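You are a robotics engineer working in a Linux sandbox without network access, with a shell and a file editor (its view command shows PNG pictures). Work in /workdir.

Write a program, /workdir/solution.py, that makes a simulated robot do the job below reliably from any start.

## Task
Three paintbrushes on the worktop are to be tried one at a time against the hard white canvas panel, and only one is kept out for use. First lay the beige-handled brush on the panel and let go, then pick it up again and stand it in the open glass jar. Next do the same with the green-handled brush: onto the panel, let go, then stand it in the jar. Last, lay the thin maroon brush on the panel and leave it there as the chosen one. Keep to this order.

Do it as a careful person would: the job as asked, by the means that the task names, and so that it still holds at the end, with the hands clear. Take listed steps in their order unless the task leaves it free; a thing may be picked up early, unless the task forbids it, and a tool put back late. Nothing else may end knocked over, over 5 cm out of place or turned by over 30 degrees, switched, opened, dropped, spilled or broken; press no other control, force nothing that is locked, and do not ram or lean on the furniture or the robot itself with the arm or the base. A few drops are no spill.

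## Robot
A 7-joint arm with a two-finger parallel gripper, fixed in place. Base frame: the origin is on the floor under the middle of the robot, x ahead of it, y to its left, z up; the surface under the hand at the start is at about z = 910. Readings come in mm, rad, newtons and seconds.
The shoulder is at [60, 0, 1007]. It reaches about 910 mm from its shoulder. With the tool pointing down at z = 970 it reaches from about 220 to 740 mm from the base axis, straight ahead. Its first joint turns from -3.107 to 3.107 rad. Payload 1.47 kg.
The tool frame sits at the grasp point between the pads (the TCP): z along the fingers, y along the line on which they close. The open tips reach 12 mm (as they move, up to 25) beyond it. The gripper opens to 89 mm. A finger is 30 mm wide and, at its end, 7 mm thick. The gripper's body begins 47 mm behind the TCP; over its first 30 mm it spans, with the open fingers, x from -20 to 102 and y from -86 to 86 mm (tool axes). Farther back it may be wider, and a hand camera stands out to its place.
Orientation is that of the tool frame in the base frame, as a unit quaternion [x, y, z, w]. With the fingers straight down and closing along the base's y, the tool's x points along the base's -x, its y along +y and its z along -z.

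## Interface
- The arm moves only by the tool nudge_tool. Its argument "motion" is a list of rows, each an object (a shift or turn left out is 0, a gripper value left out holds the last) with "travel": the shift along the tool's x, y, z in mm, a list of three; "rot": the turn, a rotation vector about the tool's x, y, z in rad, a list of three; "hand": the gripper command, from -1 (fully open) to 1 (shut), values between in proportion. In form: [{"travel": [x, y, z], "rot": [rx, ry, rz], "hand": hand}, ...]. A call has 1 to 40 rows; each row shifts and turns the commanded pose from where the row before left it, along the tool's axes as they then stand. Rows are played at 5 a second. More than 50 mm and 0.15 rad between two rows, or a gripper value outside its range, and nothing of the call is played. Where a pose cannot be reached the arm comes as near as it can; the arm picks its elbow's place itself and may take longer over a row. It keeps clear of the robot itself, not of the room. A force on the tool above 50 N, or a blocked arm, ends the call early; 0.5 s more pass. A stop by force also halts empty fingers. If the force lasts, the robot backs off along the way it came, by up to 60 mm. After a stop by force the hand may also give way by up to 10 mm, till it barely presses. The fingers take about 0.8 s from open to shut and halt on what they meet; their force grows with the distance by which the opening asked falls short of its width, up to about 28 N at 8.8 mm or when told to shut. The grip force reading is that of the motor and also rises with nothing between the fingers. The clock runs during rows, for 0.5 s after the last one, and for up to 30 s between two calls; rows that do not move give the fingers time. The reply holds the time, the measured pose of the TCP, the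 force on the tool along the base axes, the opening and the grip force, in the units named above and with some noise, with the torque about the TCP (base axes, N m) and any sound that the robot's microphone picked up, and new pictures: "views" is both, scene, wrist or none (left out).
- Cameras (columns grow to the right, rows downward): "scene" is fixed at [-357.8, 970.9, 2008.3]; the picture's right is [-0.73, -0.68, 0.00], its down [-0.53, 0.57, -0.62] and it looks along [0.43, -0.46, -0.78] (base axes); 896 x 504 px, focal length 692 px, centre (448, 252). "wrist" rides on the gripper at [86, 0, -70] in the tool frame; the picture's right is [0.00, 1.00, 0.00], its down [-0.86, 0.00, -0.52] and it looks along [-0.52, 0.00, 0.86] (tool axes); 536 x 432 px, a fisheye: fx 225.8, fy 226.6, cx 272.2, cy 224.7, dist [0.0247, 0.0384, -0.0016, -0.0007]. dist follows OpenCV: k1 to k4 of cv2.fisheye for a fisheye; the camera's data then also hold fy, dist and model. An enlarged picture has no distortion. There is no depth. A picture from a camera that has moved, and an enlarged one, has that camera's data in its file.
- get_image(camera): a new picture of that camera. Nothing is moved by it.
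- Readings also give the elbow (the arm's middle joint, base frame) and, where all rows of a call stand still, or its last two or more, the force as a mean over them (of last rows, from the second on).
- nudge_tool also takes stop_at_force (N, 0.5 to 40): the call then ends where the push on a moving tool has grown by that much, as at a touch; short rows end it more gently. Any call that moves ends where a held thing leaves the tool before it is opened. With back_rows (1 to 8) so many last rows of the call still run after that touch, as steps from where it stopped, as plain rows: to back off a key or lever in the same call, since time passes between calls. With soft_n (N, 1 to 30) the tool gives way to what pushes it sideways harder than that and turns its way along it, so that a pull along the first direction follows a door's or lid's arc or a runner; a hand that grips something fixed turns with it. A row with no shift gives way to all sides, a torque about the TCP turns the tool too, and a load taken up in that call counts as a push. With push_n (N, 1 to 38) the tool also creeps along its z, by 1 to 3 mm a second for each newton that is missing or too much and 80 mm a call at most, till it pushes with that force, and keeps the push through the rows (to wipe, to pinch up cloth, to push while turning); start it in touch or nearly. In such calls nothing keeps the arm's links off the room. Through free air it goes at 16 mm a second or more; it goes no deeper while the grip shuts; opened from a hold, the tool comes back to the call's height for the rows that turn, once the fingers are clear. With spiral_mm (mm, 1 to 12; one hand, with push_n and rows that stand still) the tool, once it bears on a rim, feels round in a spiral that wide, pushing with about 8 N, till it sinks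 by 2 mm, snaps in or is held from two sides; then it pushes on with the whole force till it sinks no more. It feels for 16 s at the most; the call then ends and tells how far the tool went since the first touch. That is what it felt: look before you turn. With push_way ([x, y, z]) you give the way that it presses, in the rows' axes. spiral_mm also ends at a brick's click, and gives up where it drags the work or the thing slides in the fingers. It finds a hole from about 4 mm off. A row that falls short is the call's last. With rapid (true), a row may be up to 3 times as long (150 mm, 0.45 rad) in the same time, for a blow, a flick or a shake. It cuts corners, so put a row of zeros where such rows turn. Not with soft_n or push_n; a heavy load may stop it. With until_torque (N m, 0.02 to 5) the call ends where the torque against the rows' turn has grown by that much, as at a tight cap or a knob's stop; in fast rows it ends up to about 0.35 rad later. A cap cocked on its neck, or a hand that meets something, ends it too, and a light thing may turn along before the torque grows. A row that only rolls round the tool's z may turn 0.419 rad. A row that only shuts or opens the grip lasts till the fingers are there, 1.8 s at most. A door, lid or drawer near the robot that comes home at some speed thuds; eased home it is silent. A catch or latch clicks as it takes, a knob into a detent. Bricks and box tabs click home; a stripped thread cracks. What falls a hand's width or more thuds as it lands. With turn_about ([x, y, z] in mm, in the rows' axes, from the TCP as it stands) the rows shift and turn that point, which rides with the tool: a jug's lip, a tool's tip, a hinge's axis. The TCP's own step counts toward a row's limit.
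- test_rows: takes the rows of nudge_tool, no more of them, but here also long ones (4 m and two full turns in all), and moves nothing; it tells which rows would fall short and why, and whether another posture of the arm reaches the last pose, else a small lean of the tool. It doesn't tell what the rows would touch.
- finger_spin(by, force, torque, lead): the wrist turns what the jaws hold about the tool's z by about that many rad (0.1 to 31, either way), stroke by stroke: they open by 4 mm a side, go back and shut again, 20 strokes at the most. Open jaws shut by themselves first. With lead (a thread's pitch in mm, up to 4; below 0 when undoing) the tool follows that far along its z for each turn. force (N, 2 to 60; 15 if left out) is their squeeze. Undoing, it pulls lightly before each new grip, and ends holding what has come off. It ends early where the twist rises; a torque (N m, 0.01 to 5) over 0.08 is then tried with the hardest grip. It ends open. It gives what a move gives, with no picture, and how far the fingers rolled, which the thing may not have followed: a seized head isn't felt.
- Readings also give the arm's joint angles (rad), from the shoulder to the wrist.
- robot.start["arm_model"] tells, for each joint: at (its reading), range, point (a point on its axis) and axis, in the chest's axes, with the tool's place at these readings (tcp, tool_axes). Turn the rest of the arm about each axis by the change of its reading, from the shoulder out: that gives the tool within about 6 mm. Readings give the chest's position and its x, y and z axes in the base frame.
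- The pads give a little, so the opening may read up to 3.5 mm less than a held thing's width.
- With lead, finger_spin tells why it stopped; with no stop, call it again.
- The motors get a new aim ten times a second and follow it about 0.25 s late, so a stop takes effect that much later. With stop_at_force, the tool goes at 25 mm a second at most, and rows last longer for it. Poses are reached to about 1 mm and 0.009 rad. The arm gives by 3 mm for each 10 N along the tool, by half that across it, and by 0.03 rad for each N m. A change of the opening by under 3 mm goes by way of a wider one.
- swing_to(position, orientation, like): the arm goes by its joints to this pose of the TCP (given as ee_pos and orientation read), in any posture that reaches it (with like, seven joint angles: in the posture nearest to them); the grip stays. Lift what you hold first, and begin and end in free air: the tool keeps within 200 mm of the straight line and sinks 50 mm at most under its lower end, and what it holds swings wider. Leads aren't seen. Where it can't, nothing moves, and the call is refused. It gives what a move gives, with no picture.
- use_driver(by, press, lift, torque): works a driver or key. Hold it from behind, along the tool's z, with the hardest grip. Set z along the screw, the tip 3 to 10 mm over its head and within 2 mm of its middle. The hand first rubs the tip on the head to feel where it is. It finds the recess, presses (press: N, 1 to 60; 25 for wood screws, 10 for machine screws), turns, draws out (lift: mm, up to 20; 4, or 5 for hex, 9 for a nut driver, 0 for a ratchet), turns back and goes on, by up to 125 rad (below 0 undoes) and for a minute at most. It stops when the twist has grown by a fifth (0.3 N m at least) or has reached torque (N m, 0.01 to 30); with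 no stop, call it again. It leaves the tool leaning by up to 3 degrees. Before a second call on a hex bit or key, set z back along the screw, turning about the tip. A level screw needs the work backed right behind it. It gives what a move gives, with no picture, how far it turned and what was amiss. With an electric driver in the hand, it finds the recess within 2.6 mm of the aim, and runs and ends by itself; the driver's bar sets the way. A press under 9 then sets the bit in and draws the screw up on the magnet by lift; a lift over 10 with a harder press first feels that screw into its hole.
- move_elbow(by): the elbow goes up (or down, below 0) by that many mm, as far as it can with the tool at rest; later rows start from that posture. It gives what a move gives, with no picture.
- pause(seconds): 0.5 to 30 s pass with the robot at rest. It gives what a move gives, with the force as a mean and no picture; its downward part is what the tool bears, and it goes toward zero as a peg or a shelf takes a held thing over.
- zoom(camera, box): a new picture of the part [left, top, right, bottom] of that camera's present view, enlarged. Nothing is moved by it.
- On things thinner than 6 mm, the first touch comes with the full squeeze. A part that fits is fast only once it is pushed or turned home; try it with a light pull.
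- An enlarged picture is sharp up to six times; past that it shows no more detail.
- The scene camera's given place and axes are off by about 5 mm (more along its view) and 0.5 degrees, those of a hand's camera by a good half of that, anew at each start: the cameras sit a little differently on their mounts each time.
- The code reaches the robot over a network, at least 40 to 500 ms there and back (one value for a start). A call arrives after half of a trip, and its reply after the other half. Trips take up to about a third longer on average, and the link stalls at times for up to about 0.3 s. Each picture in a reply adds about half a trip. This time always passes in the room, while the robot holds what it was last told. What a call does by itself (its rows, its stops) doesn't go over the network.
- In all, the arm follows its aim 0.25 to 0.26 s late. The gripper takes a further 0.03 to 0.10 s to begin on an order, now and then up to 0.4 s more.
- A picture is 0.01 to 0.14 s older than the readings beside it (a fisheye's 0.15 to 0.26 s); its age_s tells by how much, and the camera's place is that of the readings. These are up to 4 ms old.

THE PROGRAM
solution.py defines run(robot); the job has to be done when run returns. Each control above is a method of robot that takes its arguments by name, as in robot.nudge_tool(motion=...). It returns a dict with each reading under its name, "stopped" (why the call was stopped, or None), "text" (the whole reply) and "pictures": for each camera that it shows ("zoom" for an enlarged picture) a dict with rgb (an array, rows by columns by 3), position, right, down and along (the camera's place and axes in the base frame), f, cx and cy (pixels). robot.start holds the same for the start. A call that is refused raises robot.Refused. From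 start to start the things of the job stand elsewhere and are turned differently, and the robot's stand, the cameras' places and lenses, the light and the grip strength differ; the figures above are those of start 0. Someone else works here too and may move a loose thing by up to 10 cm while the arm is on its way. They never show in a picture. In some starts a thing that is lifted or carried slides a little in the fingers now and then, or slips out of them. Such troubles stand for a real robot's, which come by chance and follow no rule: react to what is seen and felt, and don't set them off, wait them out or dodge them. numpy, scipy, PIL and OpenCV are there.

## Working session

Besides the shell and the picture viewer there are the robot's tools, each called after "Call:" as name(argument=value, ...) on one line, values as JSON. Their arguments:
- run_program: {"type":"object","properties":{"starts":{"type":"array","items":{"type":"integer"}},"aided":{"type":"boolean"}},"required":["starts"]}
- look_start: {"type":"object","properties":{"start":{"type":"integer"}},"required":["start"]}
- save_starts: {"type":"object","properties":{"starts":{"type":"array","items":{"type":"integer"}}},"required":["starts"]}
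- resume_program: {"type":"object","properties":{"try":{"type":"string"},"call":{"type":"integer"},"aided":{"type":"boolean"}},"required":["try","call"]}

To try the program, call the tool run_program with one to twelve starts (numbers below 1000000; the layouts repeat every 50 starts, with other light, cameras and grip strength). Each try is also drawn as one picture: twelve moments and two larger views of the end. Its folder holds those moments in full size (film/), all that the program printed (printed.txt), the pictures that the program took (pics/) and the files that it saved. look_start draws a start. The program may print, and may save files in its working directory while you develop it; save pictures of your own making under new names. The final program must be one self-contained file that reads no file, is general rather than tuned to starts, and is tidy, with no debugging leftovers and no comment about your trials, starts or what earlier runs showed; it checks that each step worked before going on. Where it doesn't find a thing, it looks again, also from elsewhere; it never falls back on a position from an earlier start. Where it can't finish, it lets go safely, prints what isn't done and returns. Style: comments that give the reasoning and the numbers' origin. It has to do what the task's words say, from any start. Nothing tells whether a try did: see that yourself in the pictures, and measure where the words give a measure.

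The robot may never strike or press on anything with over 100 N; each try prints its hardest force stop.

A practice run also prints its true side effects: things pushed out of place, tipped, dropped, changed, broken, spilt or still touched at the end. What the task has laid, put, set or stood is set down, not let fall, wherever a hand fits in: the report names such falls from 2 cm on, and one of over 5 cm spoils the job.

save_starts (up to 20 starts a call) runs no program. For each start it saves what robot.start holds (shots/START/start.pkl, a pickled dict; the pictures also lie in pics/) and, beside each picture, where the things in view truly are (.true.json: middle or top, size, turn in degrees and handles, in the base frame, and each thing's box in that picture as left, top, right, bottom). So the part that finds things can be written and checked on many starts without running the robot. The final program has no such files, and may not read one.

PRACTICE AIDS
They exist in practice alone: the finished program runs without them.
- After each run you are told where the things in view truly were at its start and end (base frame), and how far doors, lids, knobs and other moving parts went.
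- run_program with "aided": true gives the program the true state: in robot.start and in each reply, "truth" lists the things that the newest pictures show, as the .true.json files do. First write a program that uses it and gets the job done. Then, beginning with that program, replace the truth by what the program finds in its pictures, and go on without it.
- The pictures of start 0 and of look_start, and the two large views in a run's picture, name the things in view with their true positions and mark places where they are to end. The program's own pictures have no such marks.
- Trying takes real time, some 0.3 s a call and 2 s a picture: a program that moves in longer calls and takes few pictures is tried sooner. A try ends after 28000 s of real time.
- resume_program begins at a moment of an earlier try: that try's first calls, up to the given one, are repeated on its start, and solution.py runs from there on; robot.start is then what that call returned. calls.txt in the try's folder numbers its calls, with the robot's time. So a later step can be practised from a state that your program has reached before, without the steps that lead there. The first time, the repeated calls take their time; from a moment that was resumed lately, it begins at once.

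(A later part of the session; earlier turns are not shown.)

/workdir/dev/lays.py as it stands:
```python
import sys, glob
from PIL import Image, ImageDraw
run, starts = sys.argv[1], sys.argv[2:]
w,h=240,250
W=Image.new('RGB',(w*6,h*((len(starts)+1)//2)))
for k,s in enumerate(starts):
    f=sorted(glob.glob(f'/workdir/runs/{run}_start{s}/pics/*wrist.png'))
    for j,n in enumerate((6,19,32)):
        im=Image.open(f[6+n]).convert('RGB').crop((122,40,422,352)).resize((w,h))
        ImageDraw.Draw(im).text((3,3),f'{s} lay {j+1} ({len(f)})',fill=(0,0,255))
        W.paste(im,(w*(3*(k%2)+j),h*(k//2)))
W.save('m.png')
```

```bash
cd /workdir/dev; python lays.py 025 257 307 210 211 212 213 214 215 216 217; cat > ends.py <<'E'
import sys
from PIL import Image, ImageDraw
run,starts=sys.argv[1],sys.argv[2:]
w,h=448,252;W=Image.new('RGB',(w*3,h*((len(starts)+2)//3)))
import glob
for k,s in enumerate(starts):
    f=sorted(glob.glob(f'/workdir/runs/{run}_start{s}/film/*'))[-1]
    im=Image.open(f'/workdir/runs/{run}_start{s}/film.png').convert('RGB').crop((960,410,1280,590)) if 0 else Image.open(f).convert('RGB')
    im=im.resize((w,h));ImageDraw.Draw(im).text((3,3),s,fill=(255,255,0));W.paste(im,(w*(k%3),h*(k//3)))
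W.save('m1.png')
E
ls ../runs/025_start210/film; python ends.py 025 257 307 210 211 212 213 214 215 216 217
```

```text
00_0s.png
01_18s.png
02_64s.png
03_87s.png
04_105s.png
05_139s.png
06_165s.png
07_195s.png
08_231s.png
09_292s.png
10_344s.png
11_403s.png
```

View /workdir/dev/m.png

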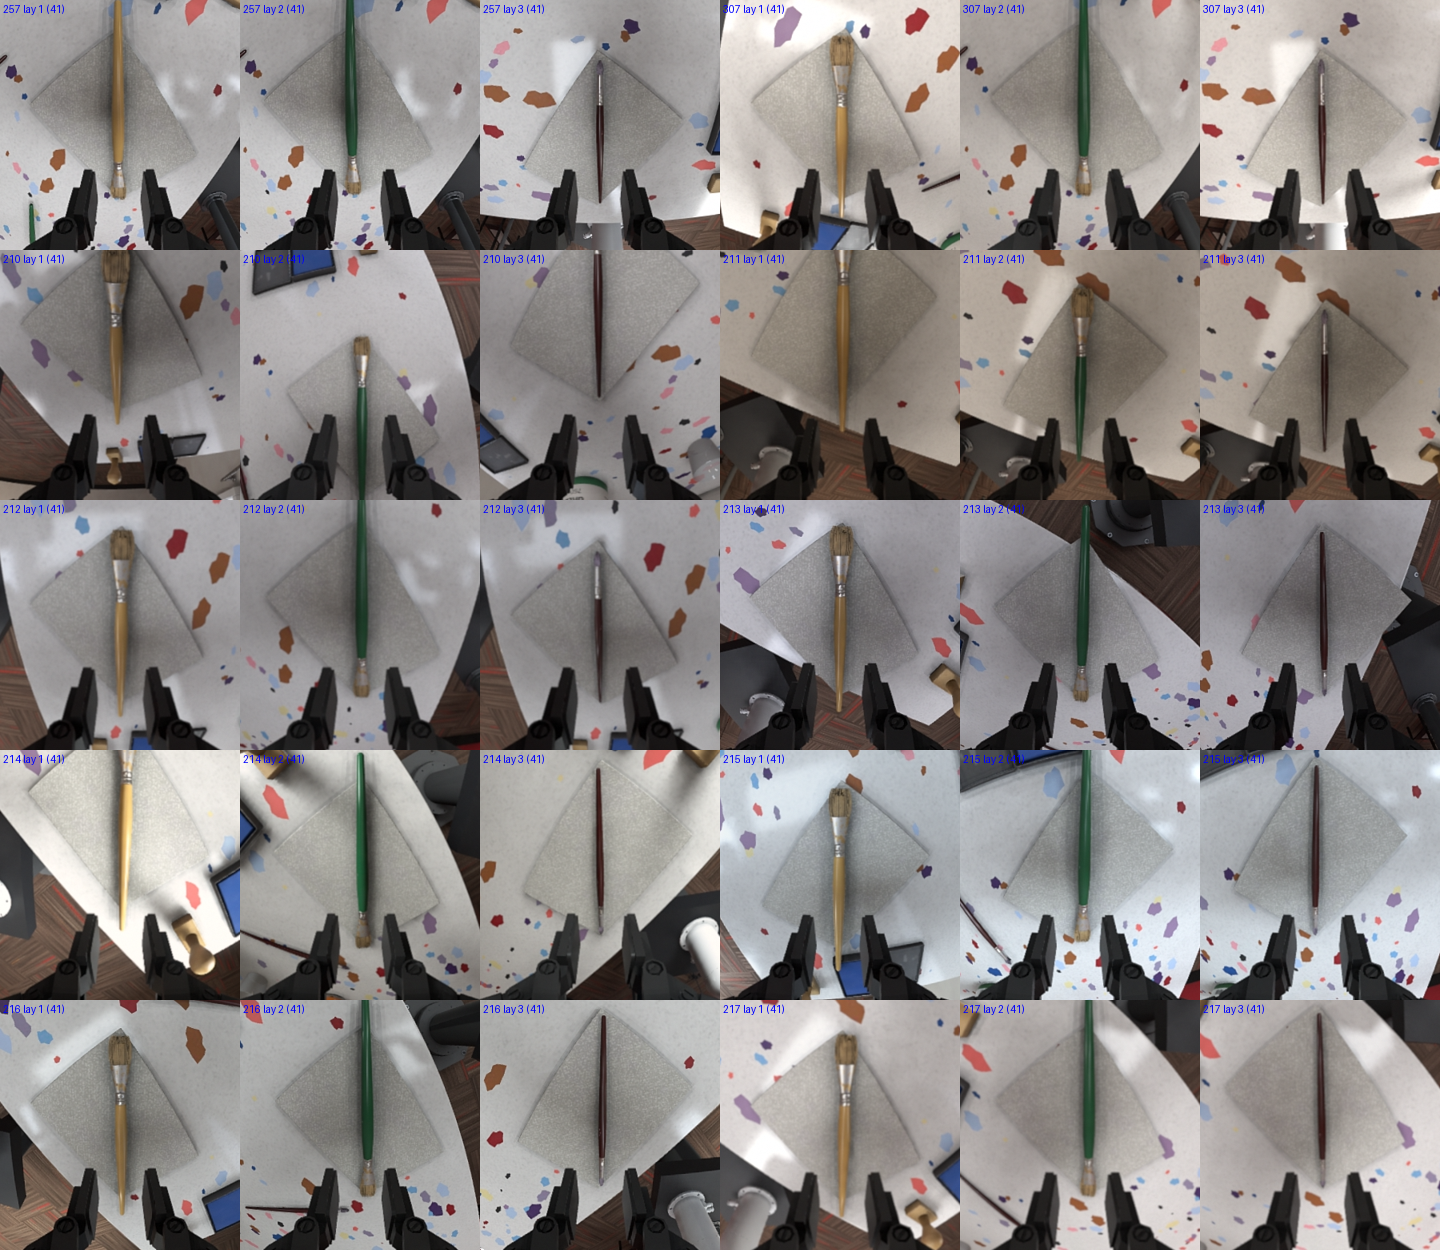

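View /workdir/dev/m1.png

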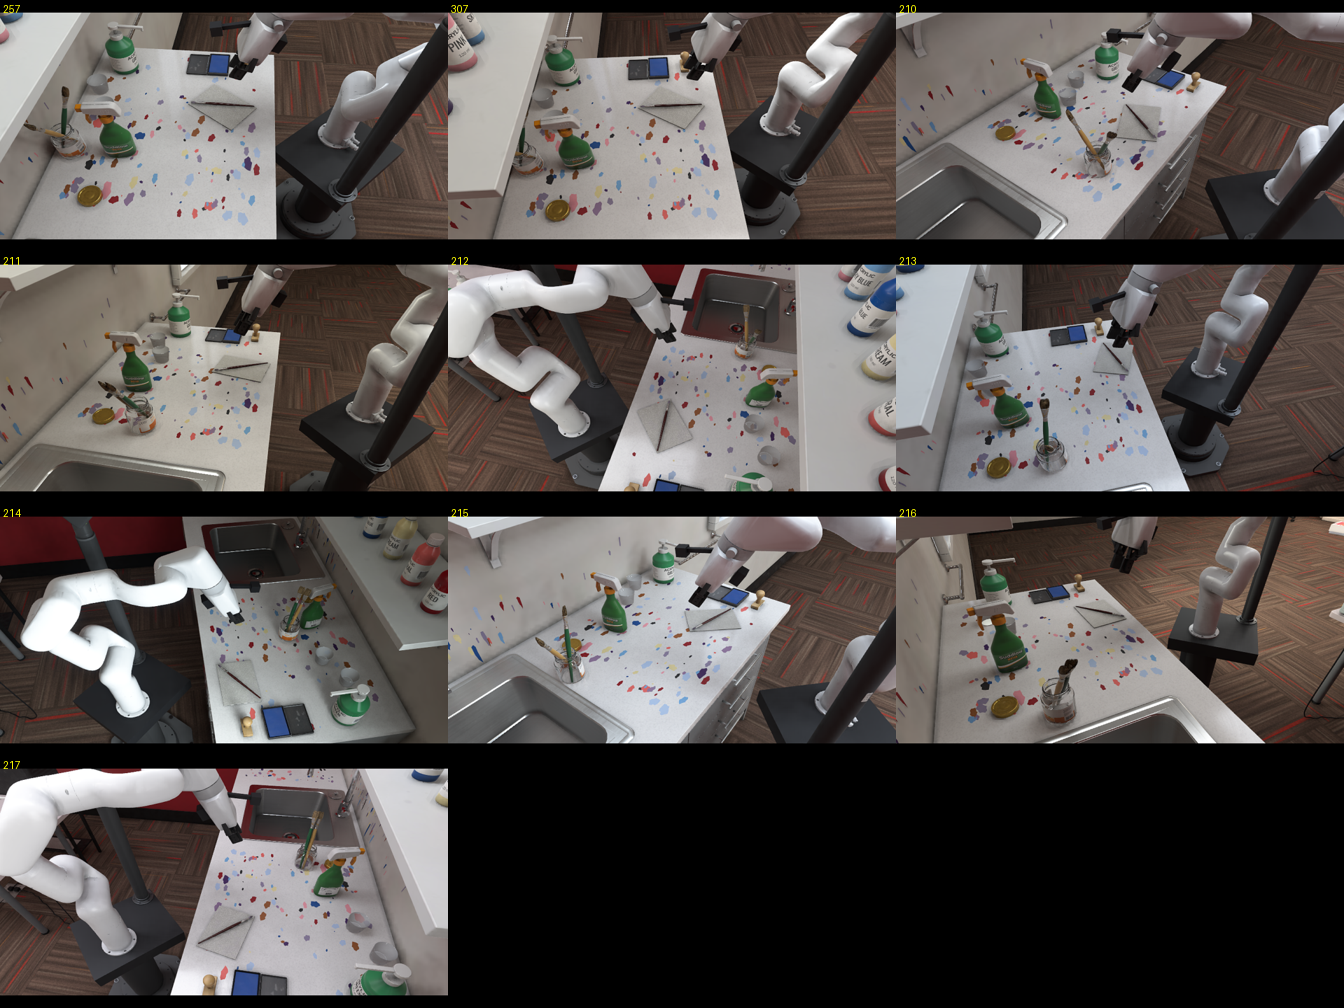

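Call:
run_program(starts=[218,219,220,221,222,223,224,225,226,227])

```text
start 218: the program ran to its end; ended at 411 s after 278 calls; force stops 0; side effects: none; picture: runs/026_start218/film.png
truly, at the start (base frame, mm): flat paintbrush middle [103.0, 407.0, 917.0], turned 143.0 degrees; small canvas panel middle [293.0, 279.0, 912.0], turned -135.0 degrees; brush jar top [379.0, 450.0, 914.0], turned 174.0 degrees; flat paintbrush middle [137.0, 546.0, 917.0], turned 154.0 degrees; short maroon paintbrush middle [463.0, 408.0, 914.0], turned 43.0 degrees; glass jar middle [379.0, 450.0, 961.0], turned 174.0 degrees
truly, at the end (base frame, mm): flat paintbrush middle [381.0, 472.0, 1023.0], turned 85.0 degrees; small canvas panel middle [292.0, 279.0, 912.0], turned -135.0 degrees; flat paintbrush middle [392.0, 467.0, 1025.0], turned 80.0 degrees; short maroon paintbrush middle [291.0, 279.0, 918.0], turned 170.0 degrees; glass jar middle [379.0, 450.0, 961.0], turned 174.0 degrees; green paint pump head middle [623.0, 361.0, 1095.0], slid to -0.0 (shut 0.0, open 20.0); rubber stamp middle [462.0, 144.0, 949.0], turned -45.0 degrees; ink pad middle [550.0, 239.0, 918.0], turned -45.0 degrees; mixing cup middle [475.0, 539.0, 936.0], turned 135.0 degrees; green paint pump middle [638.0, 376.0, 988.0], turned -45.0 degrees; water mister trigger middle [423.0, 706.0, 1090.0], turned to -0.0 degrees (shut 0.0, open 20.0); water mister middle [405.0, 681.0, 1022.0], turned -125.0 degrees; mixing cup middle [586.0, 501.0, 936.0], turned 135.0 degrees
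truly, parts that move: water mister trigger turns from 0 (shut) to 20 (open) degrees: -0 at the start, -0 to -0 on the way, -0 at the end; green paint pump head slides from 0 (shut) to 20 (open) mm: -0 at the start, -0 to -0 on the way, -0 at the end
Done: two brushes stand in the jar, the maroon one lies on the panel.

start 219: the program ran to its end; ended at 408 s after 274 calls; force stops 0; side effects: none; picture: runs/026_start219/film.png
truly, at the start (base frame, mm): flat paintbrush middle [177.0, 488.0, 917.0], turned 135.0 degrees; small canvas panel middle [388.0, 298.0, 912.0], turned 130.0 degrees; brush jar top [274.0, 647.0, 914.0], turned 62.0 degrees; flat paintbrush middle [275.0, 519.0, 917.0], turned 139.0 degrees; short maroon paintbrush middle [557.0, 422.0, 914.0], turned 50.0 degrees; glass jar middle [274.0, 647.0, 961.0], turned 62.0 degrees; water mister middle [441.0, 646.0, 1022.0], turned -125.0 degrees; water mister trigger middle [458.0, 671.0, 1090.0], turned to -0.0 degrees (shut 0.0, open 20.0)
truly, at the end (base frame, mm): flat paintbrush middle [274.0, 669.0, 1023.0], turned 91.0 degrees; small canvas panel middle [385.0, 298.0, 912.0], turned 132.0 degrees; brush jar top [274.0, 647.0, 914.0], turned 62.0 degrees; flat paintbrush middle [261.0, 665.0, 1025.0], turned 99.0 degrees; short maroon paintbrush middle [387.0, 297.0, 918.0], turned 78.0 degrees; glass jar middle [274.0, 647.0, 961.0], turned 62.0 degrees; water mister trigger middle [458.0, 671.0, 1090.0], turned to -0.0 degrees (shut 0.0, open 20.0); water mister middle [441.0, 646.0, 1022.0], turned -125.0 degrees
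truly, parts that move: water mister trigger turns from 0 (shut) to 20 (open) degrees: -0 at the start, -0 to -0 on the way, -0 at the end; tap spout turns from 0 (shut) to 60 (open) degrees: 0 at the start, 0 to 0 on the way, 0 at the end; green paint pump head slides from 0 (shut) to 20 (open) mm: -0 at the start, -0 to -0 on the way, -0 at the end; tap lever turns from 0 (shut) to 40 (open) degrees: -0 at the start, -0 to -0 on the way, -0 at the end
Done: two brushes stand in the jar, the maroon one lies on the panel.

start 220: the program ran to its end; ended at 386 s after 276 calls; force stops 0; side effects: none; picture: runs/026_start220/film.png
truly, at the start (base frame, mm): flat paintbrush middle [120.0, 502.0, 917.0], turned 135.0 degrees; small canvas panel middle [317.0, 277.0, 912.0], turned 16.0 degrees; brush jar top [274.0, 587.0, 914.0], turned 22.0 degrees; flat paintbrush middle [184.0, 566.0, 917.0], turned 135.0 degrees; short maroon paintbrush middle [480.0, 403.0, 914.0], turned -172.0 degrees; rubber stamp middle [462.0, 144.0, 949.0], turned -45.0 degrees; ink pad middle [550.0, 239.0, 918.0], turned -45.0 degrees; green paint pump head middle [673.0, 411.0, 1095.0], slid to -0.0 (shut 0.0, open 20.0); green paint pump middle [688.0, 426.0, 988.0], turned -45.0 degrees
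truly, at the end (base frame, mm): flat paintbrush middle [288.0, 604.0, 1023.0], turned 47.0 degrees; small canvas panel middle [317.0, 277.0, 912.0], turned 16.0 degrees; flat paintbrush middle [295.0, 594.0, 1025.0], turned 41.0 degrees; short maroon paintbrush middle [319.0, 274.0, 918.0], turned 141.0 degrees; glass jar middle [274.0, 587.0, 961.0], turned 22.0 degrees; water mister trigger middle [423.0, 706.0, 1090.0], turned to -0.0 degrees (shut 0.0, open 20.0); water mister middle [405.0, 681.0, 1022.0], turned -125.0 degrees; rubber stamp middle [462.0, 144.0, 949.0], turned -45.0 degrees; ink pad middle [550.0, 239.0, 918.0], turned -45.0 degrees; top sink unit drawer middle [395.0, 418.0, 787.0], slid to 0.0 (shut 0.0, open 475.0); mixing cup middle [525.0, 589.0, 936.0], turned 135.0 degrees; green paint pump head middle [673.0, 411.0, 1095.0], slid to -0.0 (shut 0.0, open 20.0)
truly, parts that move: green paint pump head slides from 0 (shut) to 20 (open) mm: -0 at the start, -0 to -0 on the way, -0 at the end; top sink unit drawer slides from 0 (shut) to 475 (open) mm: 0 at the start, 0 to 0 on the way, 0 at the end; water mister trigger turns from 0 (shut) to 20 (open) degrees: -0 at the start, -0 to -0 on the way, -0 at the end; second sink unit drawer slides from 0 (shut) to 475 (open) mm: 0 at the start, 0 to 0 on the way, 0 at the end
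Done: two brushes stand in the jar, the maroon one lies on the panel.

start 221: the program ran to its end; ended at 375 s after 273 calls; force stops 0; side effects: none; picture: runs/026_start221/film.png
truly, at the start (base frame, mm): flat paintbrush middle [198.0, 431.0, 917.0], turned 128.0 degrees; small canvas panel middle [374.0, 226.0, 912.0], turned -140.0 degrees; brush jar top [240.0, 719.0, 914.0], turned -24.0 degrees; flat paintbrush middle [194.0, 569.0, 917.0], turned 137.0 degrees; short maroon paintbrush middle [395.0, 438.0, 914.0], turned 177.0 degrees; glass jar middle [240.0, 719.0, 961.0], turned -24.0 degrees
truly, at the end (base frame, mm): flat paintbrush middle [224.0, 735.0, 1023.0], turned 134.0 degrees; small canvas panel middle [376.0, 225.0, 912.0], turned -140.0 degrees; brush jar top [240.0, 719.0, 914.0], turned -24.0 degrees; flat paintbrush middle [258.0, 707.0, 1025.0], turned -62.0 degrees; short maroon paintbrush middle [373.0, 226.0, 918.0], turned 95.0 degrees; water mister trigger middle [458.0, 671.0, 1090.0], turned to -0.0 degrees (shut 0.0, open 20.0); water mister middle [441.0, 646.0, 1022.0], turned -125.0 degrees; glass jar middle [240.0, 719.0, 961.0], turned -24.0 degrees; mixing cup middle [510.0, 548.0, 936.0], turned 135.0 degrees; green paint pump head middle [658.0, 370.0, 1095.0], slid to -0.0 (shut 0.0, open 20.0)
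truly, parts that move: water mister trigger turns from 0 (shut) to 20 (open) degrees: -0 at the start, -0 to -0 on the way, -0 at the end; tap spout turns from 0 (shut) to 60 (open) degrees: 0 at the start, 0 to 0 on the way, 0 at the end; green paint pump head slides from 0 (shut) to 20 (open) mm: -0 at the start, -0 to -0 on the way, -0 at the end; tap lever turns from 0 (shut) to 40 (open) degrees: -0 at the start, -0 to -0 on the way, -0 at the end
Done: two brushes stand in the jar, the maroon one lies on the panel.

start 222: the program ran to its end; ended at 368 s after 276 calls; force stops 0; side effects: none; picture: runs/026_start222/film.png
truly, at the start (base frame, mm): flat paintbrush middle [28.0, 467.0, 917.0], turned 135.0 degrees; small canvas panel middle [269.0, 240.0, 912.0], turned -95.0 degrees; brush jar top [80.0, 657.0, 914.0], turned 55.0 degrees; flat paintbrush middle [92.0, 530.0, 917.0], turned 135.0 degrees; short maroon paintbrush middle [357.0, 403.0, 914.0], turned 150.0 degrees; glass jar middle [80.0, 657.0, 961.0], turned 55.0 degrees
truly, at the end (base frame, mm): flat paintbrush middle [93.0, 675.0, 1023.0], turned 47.0 degrees; small canvas panel middle [265.0, 240.0, 912.0], turned -93.0 degrees; flat paintbrush middle [100.0, 665.0, 1024.0], turned 40.0 degrees; short maroon paintbrush middle [266.0, 238.0, 918.0], turned 141.0 degrees; glass jar middle [80.0, 657.0, 961.0], turned 55.0 degrees; water mister trigger middle [387.0, 671.0, 1090.0], turned to -0.0 degrees (shut 0.0, open 20.0); water mister middle [370.0, 646.0, 1022.0], turned -125.0 degrees; mixing cup middle [433.0, 554.0, 936.0], turned 135.0 degrees
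truly, parts that move: water mister trigger turns from 0 (shut) to 20 (open) degrees: -0 at the start, -0 to -0 on the way, -0 at the end; green paint pump head slides from 0 (shut) to 20 (open) mm: -0 at the start, -0 to -0 on the way, -0 at the end; tap spout turns from 0 (shut) to 60 (open) degrees: 0 at the start, 0 to 0 on the way, 0 at the end; tap lever turns from 0 (shut) to 40 (open) degrees: -0 at the start, -0 to -0 on the way, -0 at the end
Done: two brushes stand in the jar, the maroon one lies on the panel.

start 223: the program ran to its end; ended at 422 s after 283 calls; force stops 0; side effects: none; picture: runs/026_start223/film.png
truly, at the start (base frame, mm): flat paintbrush middle [76.0, 585.0, 917.0], turned 145.0 degrees; small canvas panel middle [348.0, 314.0, 912.0], turned 162.0 degrees; brush jar top [310.0, 514.0, 914.0], turned 140.0 degrees; flat paintbrush middle [195.0, 662.0, 917.0], turned 126.0 degrees; short maroon paintbrush middle [486.0, 515.0, 914.0], turned 101.0 degrees; rubber stamp middle [497.0, 179.0, 949.0], turned -45.0 degrees; ink pad middle [585.0, 274.0, 918.0], turned -45.0 degrees
truly, at the end (base frame, mm): flat paintbrush middle [314.0, 536.0, 1023.0], turned 85.0 degrees; small canvas panel middle [344.0, 312.0, 912.0], turned 162.0 degrees; flat paintbrush middle [314.0, 493.0, 1024.0], turned -58.0 degrees; short maroon paintbrush middle [346.0, 311.0, 918.0], turned 108.0 degrees; glass jar middle [310.0, 514.0, 961.0], turned 140.0 degrees; rubber stamp middle [497.0, 179.0, 949.0], turned -45.0 degrees; water mister trigger middle [458.0, 741.0, 1090.0], turned to -0.0 degrees (shut 0.0, open 20.0); water mister middle [441.0, 716.0, 1022.0], turned -125.0 degrees; ink pad middle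 [585.0, 274.0, 918.0], turned -45.0 degrees; top sink unit drawer middle [430.0, 453.0, 787.0], slid to 0.0 (shut 0.0, open 475.0)
truly, parts that move: green paint pump head slides from 0 (shut) to 20 (open) mm: -0 at the start, -0 to -0 on the way, -0 at the end; top sink unit drawer slides from 0 (shut) to 475 (open) mm: 0 at the start, 0 to 0 on the way, 0 at the end; water mister trigger turns from 0 (shut) to 20 (open) degrees: -0 at the start, -0 to -0 on the way, -0 at the end; second sink unit drawer slides from 0 (shut) to 475 (open) mm: 0 at the start, 0 to 0 on the way, 0 at the end
Done: two brushes stand in the jar, the maroon one lies on the panel.

start 224: the program ran to its end; ended at 388 s after 273 calls; force stops 0; side effects: none; picture: runs/026_start224/film.png
truly, at the start (base frame, mm): flat paintbrush middle [98.0, 417.0, 917.0], turned 127.0 degrees; small canvas panel middle [297.0, 283.0, 912.0], turned -135.0 degrees; brush jar top [217.0, 841.0, 914.0], turned -49.0 degrees; flat paintbrush middle [74.0, 558.0, 917.0], turned 137.0 degrees; short maroon paintbrush middle [315.0, 466.0, 914.0], turned 151.0 degrees; rubber stamp middle [462.0, 144.0, 949.0], turned -45.0 degrees; ink pad middle [550.0, 239.0, 918.0], turned -45.0 degrees; mixing cup middle [479.0, 543.0, 936.0], turned 135.0 degrees; top sink unit drawer middle [395.0, 418.0, 787.0], slid to 0.0 (shut 0.0, open 475.0); green paint pump head middle [627.0, 365.0, 1095.0], slid to -0.0 (shut 0.0, open 20.0); water mister middle [405.0, 681.0, 1022.0], turned -125.0 degrees; green paint pump middle [642.0, 380.0, 988.0], turned -45.0 degrees; water mister trigger middle [423.0, 706.0, 1090.0], turned to -0.0 degrees (shut 0.0, open 20.0); mixing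 cup middle [590.0, 506.0, 936.0], turned 135.0 degrees
truly, at the end (base frame, mm): flat paintbrush middle [202.0, 857.0, 1023.0], turned 131.0 degrees; small canvas panel middle [293.0, 282.0, 912.0], turned -133.0 degrees; brush jar top [217.0, 841.0, 914.0], turned -49.0 degrees; flat paintbrush middle [235.0, 828.0, 1025.0], turned -62.0 degrees; short maroon paintbrush middle [294.0, 279.0, 918.0], turned 101.0 degrees; water mister trigger middle [423.0, 706.0, 1090.0], turned to -0.0 degrees (shut 0.0, open 20.0); water mister middle [405.0, 681.0, 1022.0], turned -125.0 degrees; mixing cup middle [479.0, 543.0, 936.0], turned 135.0 degrees
truly, parts that move: top sink unit drawer slides from 0 (shut) to 475 (open) mm: 0 at the start, 0 to 0 on the way, 0 at the end; green paint pump head slides from 0 (shut) to 20 (open) mm: -0 at the start, -0 to -0 on the way, -0 at the end; water mister trigger turns from 0 (shut) to 20 (open) degrees: -0 at the start, -0 to -0 on the way, -0 at the end; tap spout turns from 0 (shut) to 60 (open) degrees: 0 at the start, 0 to 0 on the way, 0 at the end; tap lever turns from 0 (shut) to 40 (open) degrees: -0 at the start, -0 to -0 on the way, -0 at the end
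Done: two brushes stand in the jar, the maroon one lies on the panel.

start 225: the program ran to its end; ended at 475 s after 273 calls; force stops 0; side effects: none; picture: runs/026_start225/film.png
truly, at the start (base frame, mm): flat paintbrush middle [128.0, 503.0, 917.0], turned 164.0 degrees; small canvas panel middle [327.0, 327.0, 912.0], turned 52.0 degrees; brush jar top [307.0, 617.0, 914.0], turned -167.0 degrees; flat paintbrush middle [206.0, 558.0, 917.0], turned 135.0 degrees; short maroon paintbrush middle [538.0, 379.0, 914.0], turned 80.0 degrees; glass jar middle [307.0, 617.0, 961.0], turned -167.0 degrees; water mister trigger middle [493.0, 706.0, 1090.0], turned to -0.0 degrees (shut 0.0, open 20.0); water mister middle [476.0, 681.0, 1022.0], turned -125.0 degrees; green paint pump head middle [695.0, 404.0, 1095.0], slid to -0.0 (shut 0.0, open 20.0); rubber stamp middle [532.0, 144.0, 949.0], turned -45.0 degrees; mixing cup middle [547.0, 581.0, 936.0], turned 135.0 degrees
truly, at the end (base frame, mm): flat paintbrush middle [302.0, 638.0, 1023.0], turned 111.0 degrees; small canvas panel middle [327.0, 327.0, 912.0], turned 52.0 degrees; brush jar top [307.0, 617.0, 914.0], turned -167.0 degrees; flat paintbrush middle [291.0, 631.0, 1024.0], turned 119.0 degrees; short maroon paintbrush middle [330.0, 323.0, 918.0], turned 105.0 degrees; glass jar middle [307.0, 617.0, 961.0], turned -167.0 degrees; water mister trigger middle [493.0, 706.0, 1090.0], turned to -0.0 degrees (shut 0.0, open 20.0); water mister middle [476.0, 681.0, 1022.0], turned -125.0 degrees; mixing cup middle [547.0, 581.0, 936.0], turned 135.0 degrees; green paint pump head middle [695.0, 404.0, 1095.0], slid to -0.0 (shut 0.0, open 20.0)
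truly, parts that move: water mister trigger turns from 0 (shut) to 20 (open) degrees: -0 at the start, -0 to -0 on the way, -0 at the end; green paint pump head slides from 0 (shut) to 20 (open) mm: -0 at the start, -0 to -0 on the way, -0 at the end
Done: two brushes stand in the jar, the maroon one lies on the panel.

start 226: the program ran to its end; ended at 393 s after 274 calls; force stops 0; side effects: none; picture: runs/026_start226/film.png
truly, at the start (base frame, mm): flat paintbrush middle [367.0, 426.0, 917.0], turned 110.0 degrees; small canvas panel middle [409.0, 62.0, 912.0], turned 180.0 degrees; brush jar top [566.0, 439.0, 914.0], turned 6.0 degrees; flat paintbrush middle [461.0, 320.0, 917.0], turned 90.0 degrees; short maroon paintbrush middle [512.0, 53.0, 914.0], turned 84.0 degrees; green paint pump head middle [698.0, -135.0, 1095.0], slid to -0.0 (shut 0.0, open 20.0); rubber stamp middle [428.0, -175.0, 949.0], turned -90.0 degrees; ink pad middle [558.0, -170.0, 918.0], turned -90.0 degrees; green paint pump middle [719.0, -135.0, 988.0], turned -90.0 degrees; mixing cup middle [719.0, 95.0, 936.0], turned 90.0 degrees; mixing cup middle [771.0, -10.0, 936.0], turned 90.0 degrees
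truly, at the end (base frame, mm): flat paintbrush middle [574.0, 460.0, 1023.0], turned 67.0 degrees; small canvas panel middle [415.0, 59.0, 912.0], turned 180.0 degrees; brush jar top [566.0, 439.0, 914.0], turned 6.0 degrees; flat paintbrush middle [565.0, 417.0, 1025.0], turned -119.0 degrees; short maroon paintbrush middle [415.0, 58.0, 918.0], turned 54.0 degrees; glass jar middle [566.0, 439.0, 961.0], turned 6.0 degrees; water mister trigger middle [798.0, 251.0, 1090.0], turned to -0.0 degrees (shut 0.0, open 20.0); water mister middle [768.0, 245.0, 1022.0], turned -170.0 degrees; mixing cup middle [719.0, 95.0, 936.0], turned 90.0 degrees
truly, parts that move: green paint pump head slides from 0 (shut) to 20 (open) mm: -0 at the start, -0 to -0 on the way, -0 at the end; water mister trigger turns from 0 (shut) to 20 (open) degrees: -0 at the start, -0 to -0 on the way, -0 at the end; top sink unit drawer slides from 0 (shut) to 475 (open) mm: 0 at the start, 0 to 0 on the way, 0 at the end; second sink unit drawer slides from 0 (shut) to 475 (open) mm: 0 at the start, 0 to 0 on the way, 0 at the end; tap spout turns from 0 (shut) to 60 (open) degrees: 0 at the start, 0 to 0 on the way, 0 at the end; tap lever turns from 0 (shut) to 40 (open) degrees: -0 at the start, -0 to -0 on the way, -0 at the end
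Done: two brushes stand in the jar, the maroon one lies on the panel.

start 227: the program ran to its end; ended at 426 s after 279 calls; force stops 0; side effects: none; picture: runs/026_start227/film.png
truly, at the start (base frame, mm): flat paintbrush middle [260.0, 247.0, 917.0], turned 156.0 degrees; small canvas panel middle [458.0, 45.0, 912.0], turned -145.0 degrees; brush jar top [573.0, 630.0, 914.0], turned -168.0 degrees; flat paintbrush middle [358.0, 387.0, 917.0], turned 135.0 degrees; short maroon paintbrush middle [582.0, 291.0, 914.0], turned -115.0 degrees; water mister trigger middle [564.0, 494.0, 1090.0], turned to -0.0 degrees (shut 0.0, open 20.0); water mister middle [547.0, 469.0, 1022.0], turned -125.0 degrees; lid middle [460.0, 601.0, 917.0], turned 135.0 degrees; glass jar middle [573.0, 630.0, 961.0], turned -168.0 degrees; sky blue paint bottle middle [556.0, 532.0, 1478.0], turned -11.0 degrees; mixing cup middle [700.0, 410.0, 936.0], turned 135.0 degrees; dark blue paint bottle middle [631.0, 447.0, 1476.0], turned -61.0 degrees
truly, at the end (base frame, mm): flat paintbrush middle [594.0, 621.0, 1023.0], turned -18.0 degrees; small canvas panel middle [470.0, 45.0, 912.0], turned -144.0 degrees; brush jar top [573.0, 630.0, 914.0], turned -168.0 degrees; flat paintbrush middle [552.0, 634.0, 1024.0], turned -170.0 degrees; short maroon paintbrush middle [465.0, 46.0, 918.0], turned -89.0 degrees; water mister trigger middle [564.0, 494.0, 1090.0], turned to -0.0 degrees (shut 0.0, open 20.0); water mister middle [547.0, 469.0, 1022.0], turned -125.0 degrees; rubber stamp middle [603.0, -69.0, 949.0], turned -45.0 degrees
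truly, parts that move: water mister trigger turns from 0 (shut) to 20 (open) degrees: -0 at the start, -0 to -0 on the way, -0 at the end; tap spout turns from 0 (shut) to 60 (open) degrees: 0 at the start, 0 to 0 on the way, 0 at the end; tap lever turns from 0 (shut) to 40 (open) degrees: -0 at the start, -0 to -0 on the way, -0 at the end; green paint pump head slides from 0 (shut) to 20 (open) mm: -0 at the start, -0 to -0 on the way, -0 at the end
Done: two brushes stand in the jar, the maroon one lies on the panel.
```

```bash
cd /workdir/dev; S="218 219 220 221 222 223 224 225 226 227"; python lays.py 026 $S; python ends.py 026 $S; cat ../runs/026_*/printed.txt | sort | uniq -c
```

```text
     10 Done: two brushes stand in the jar, the maroon one lies on the panel.
```

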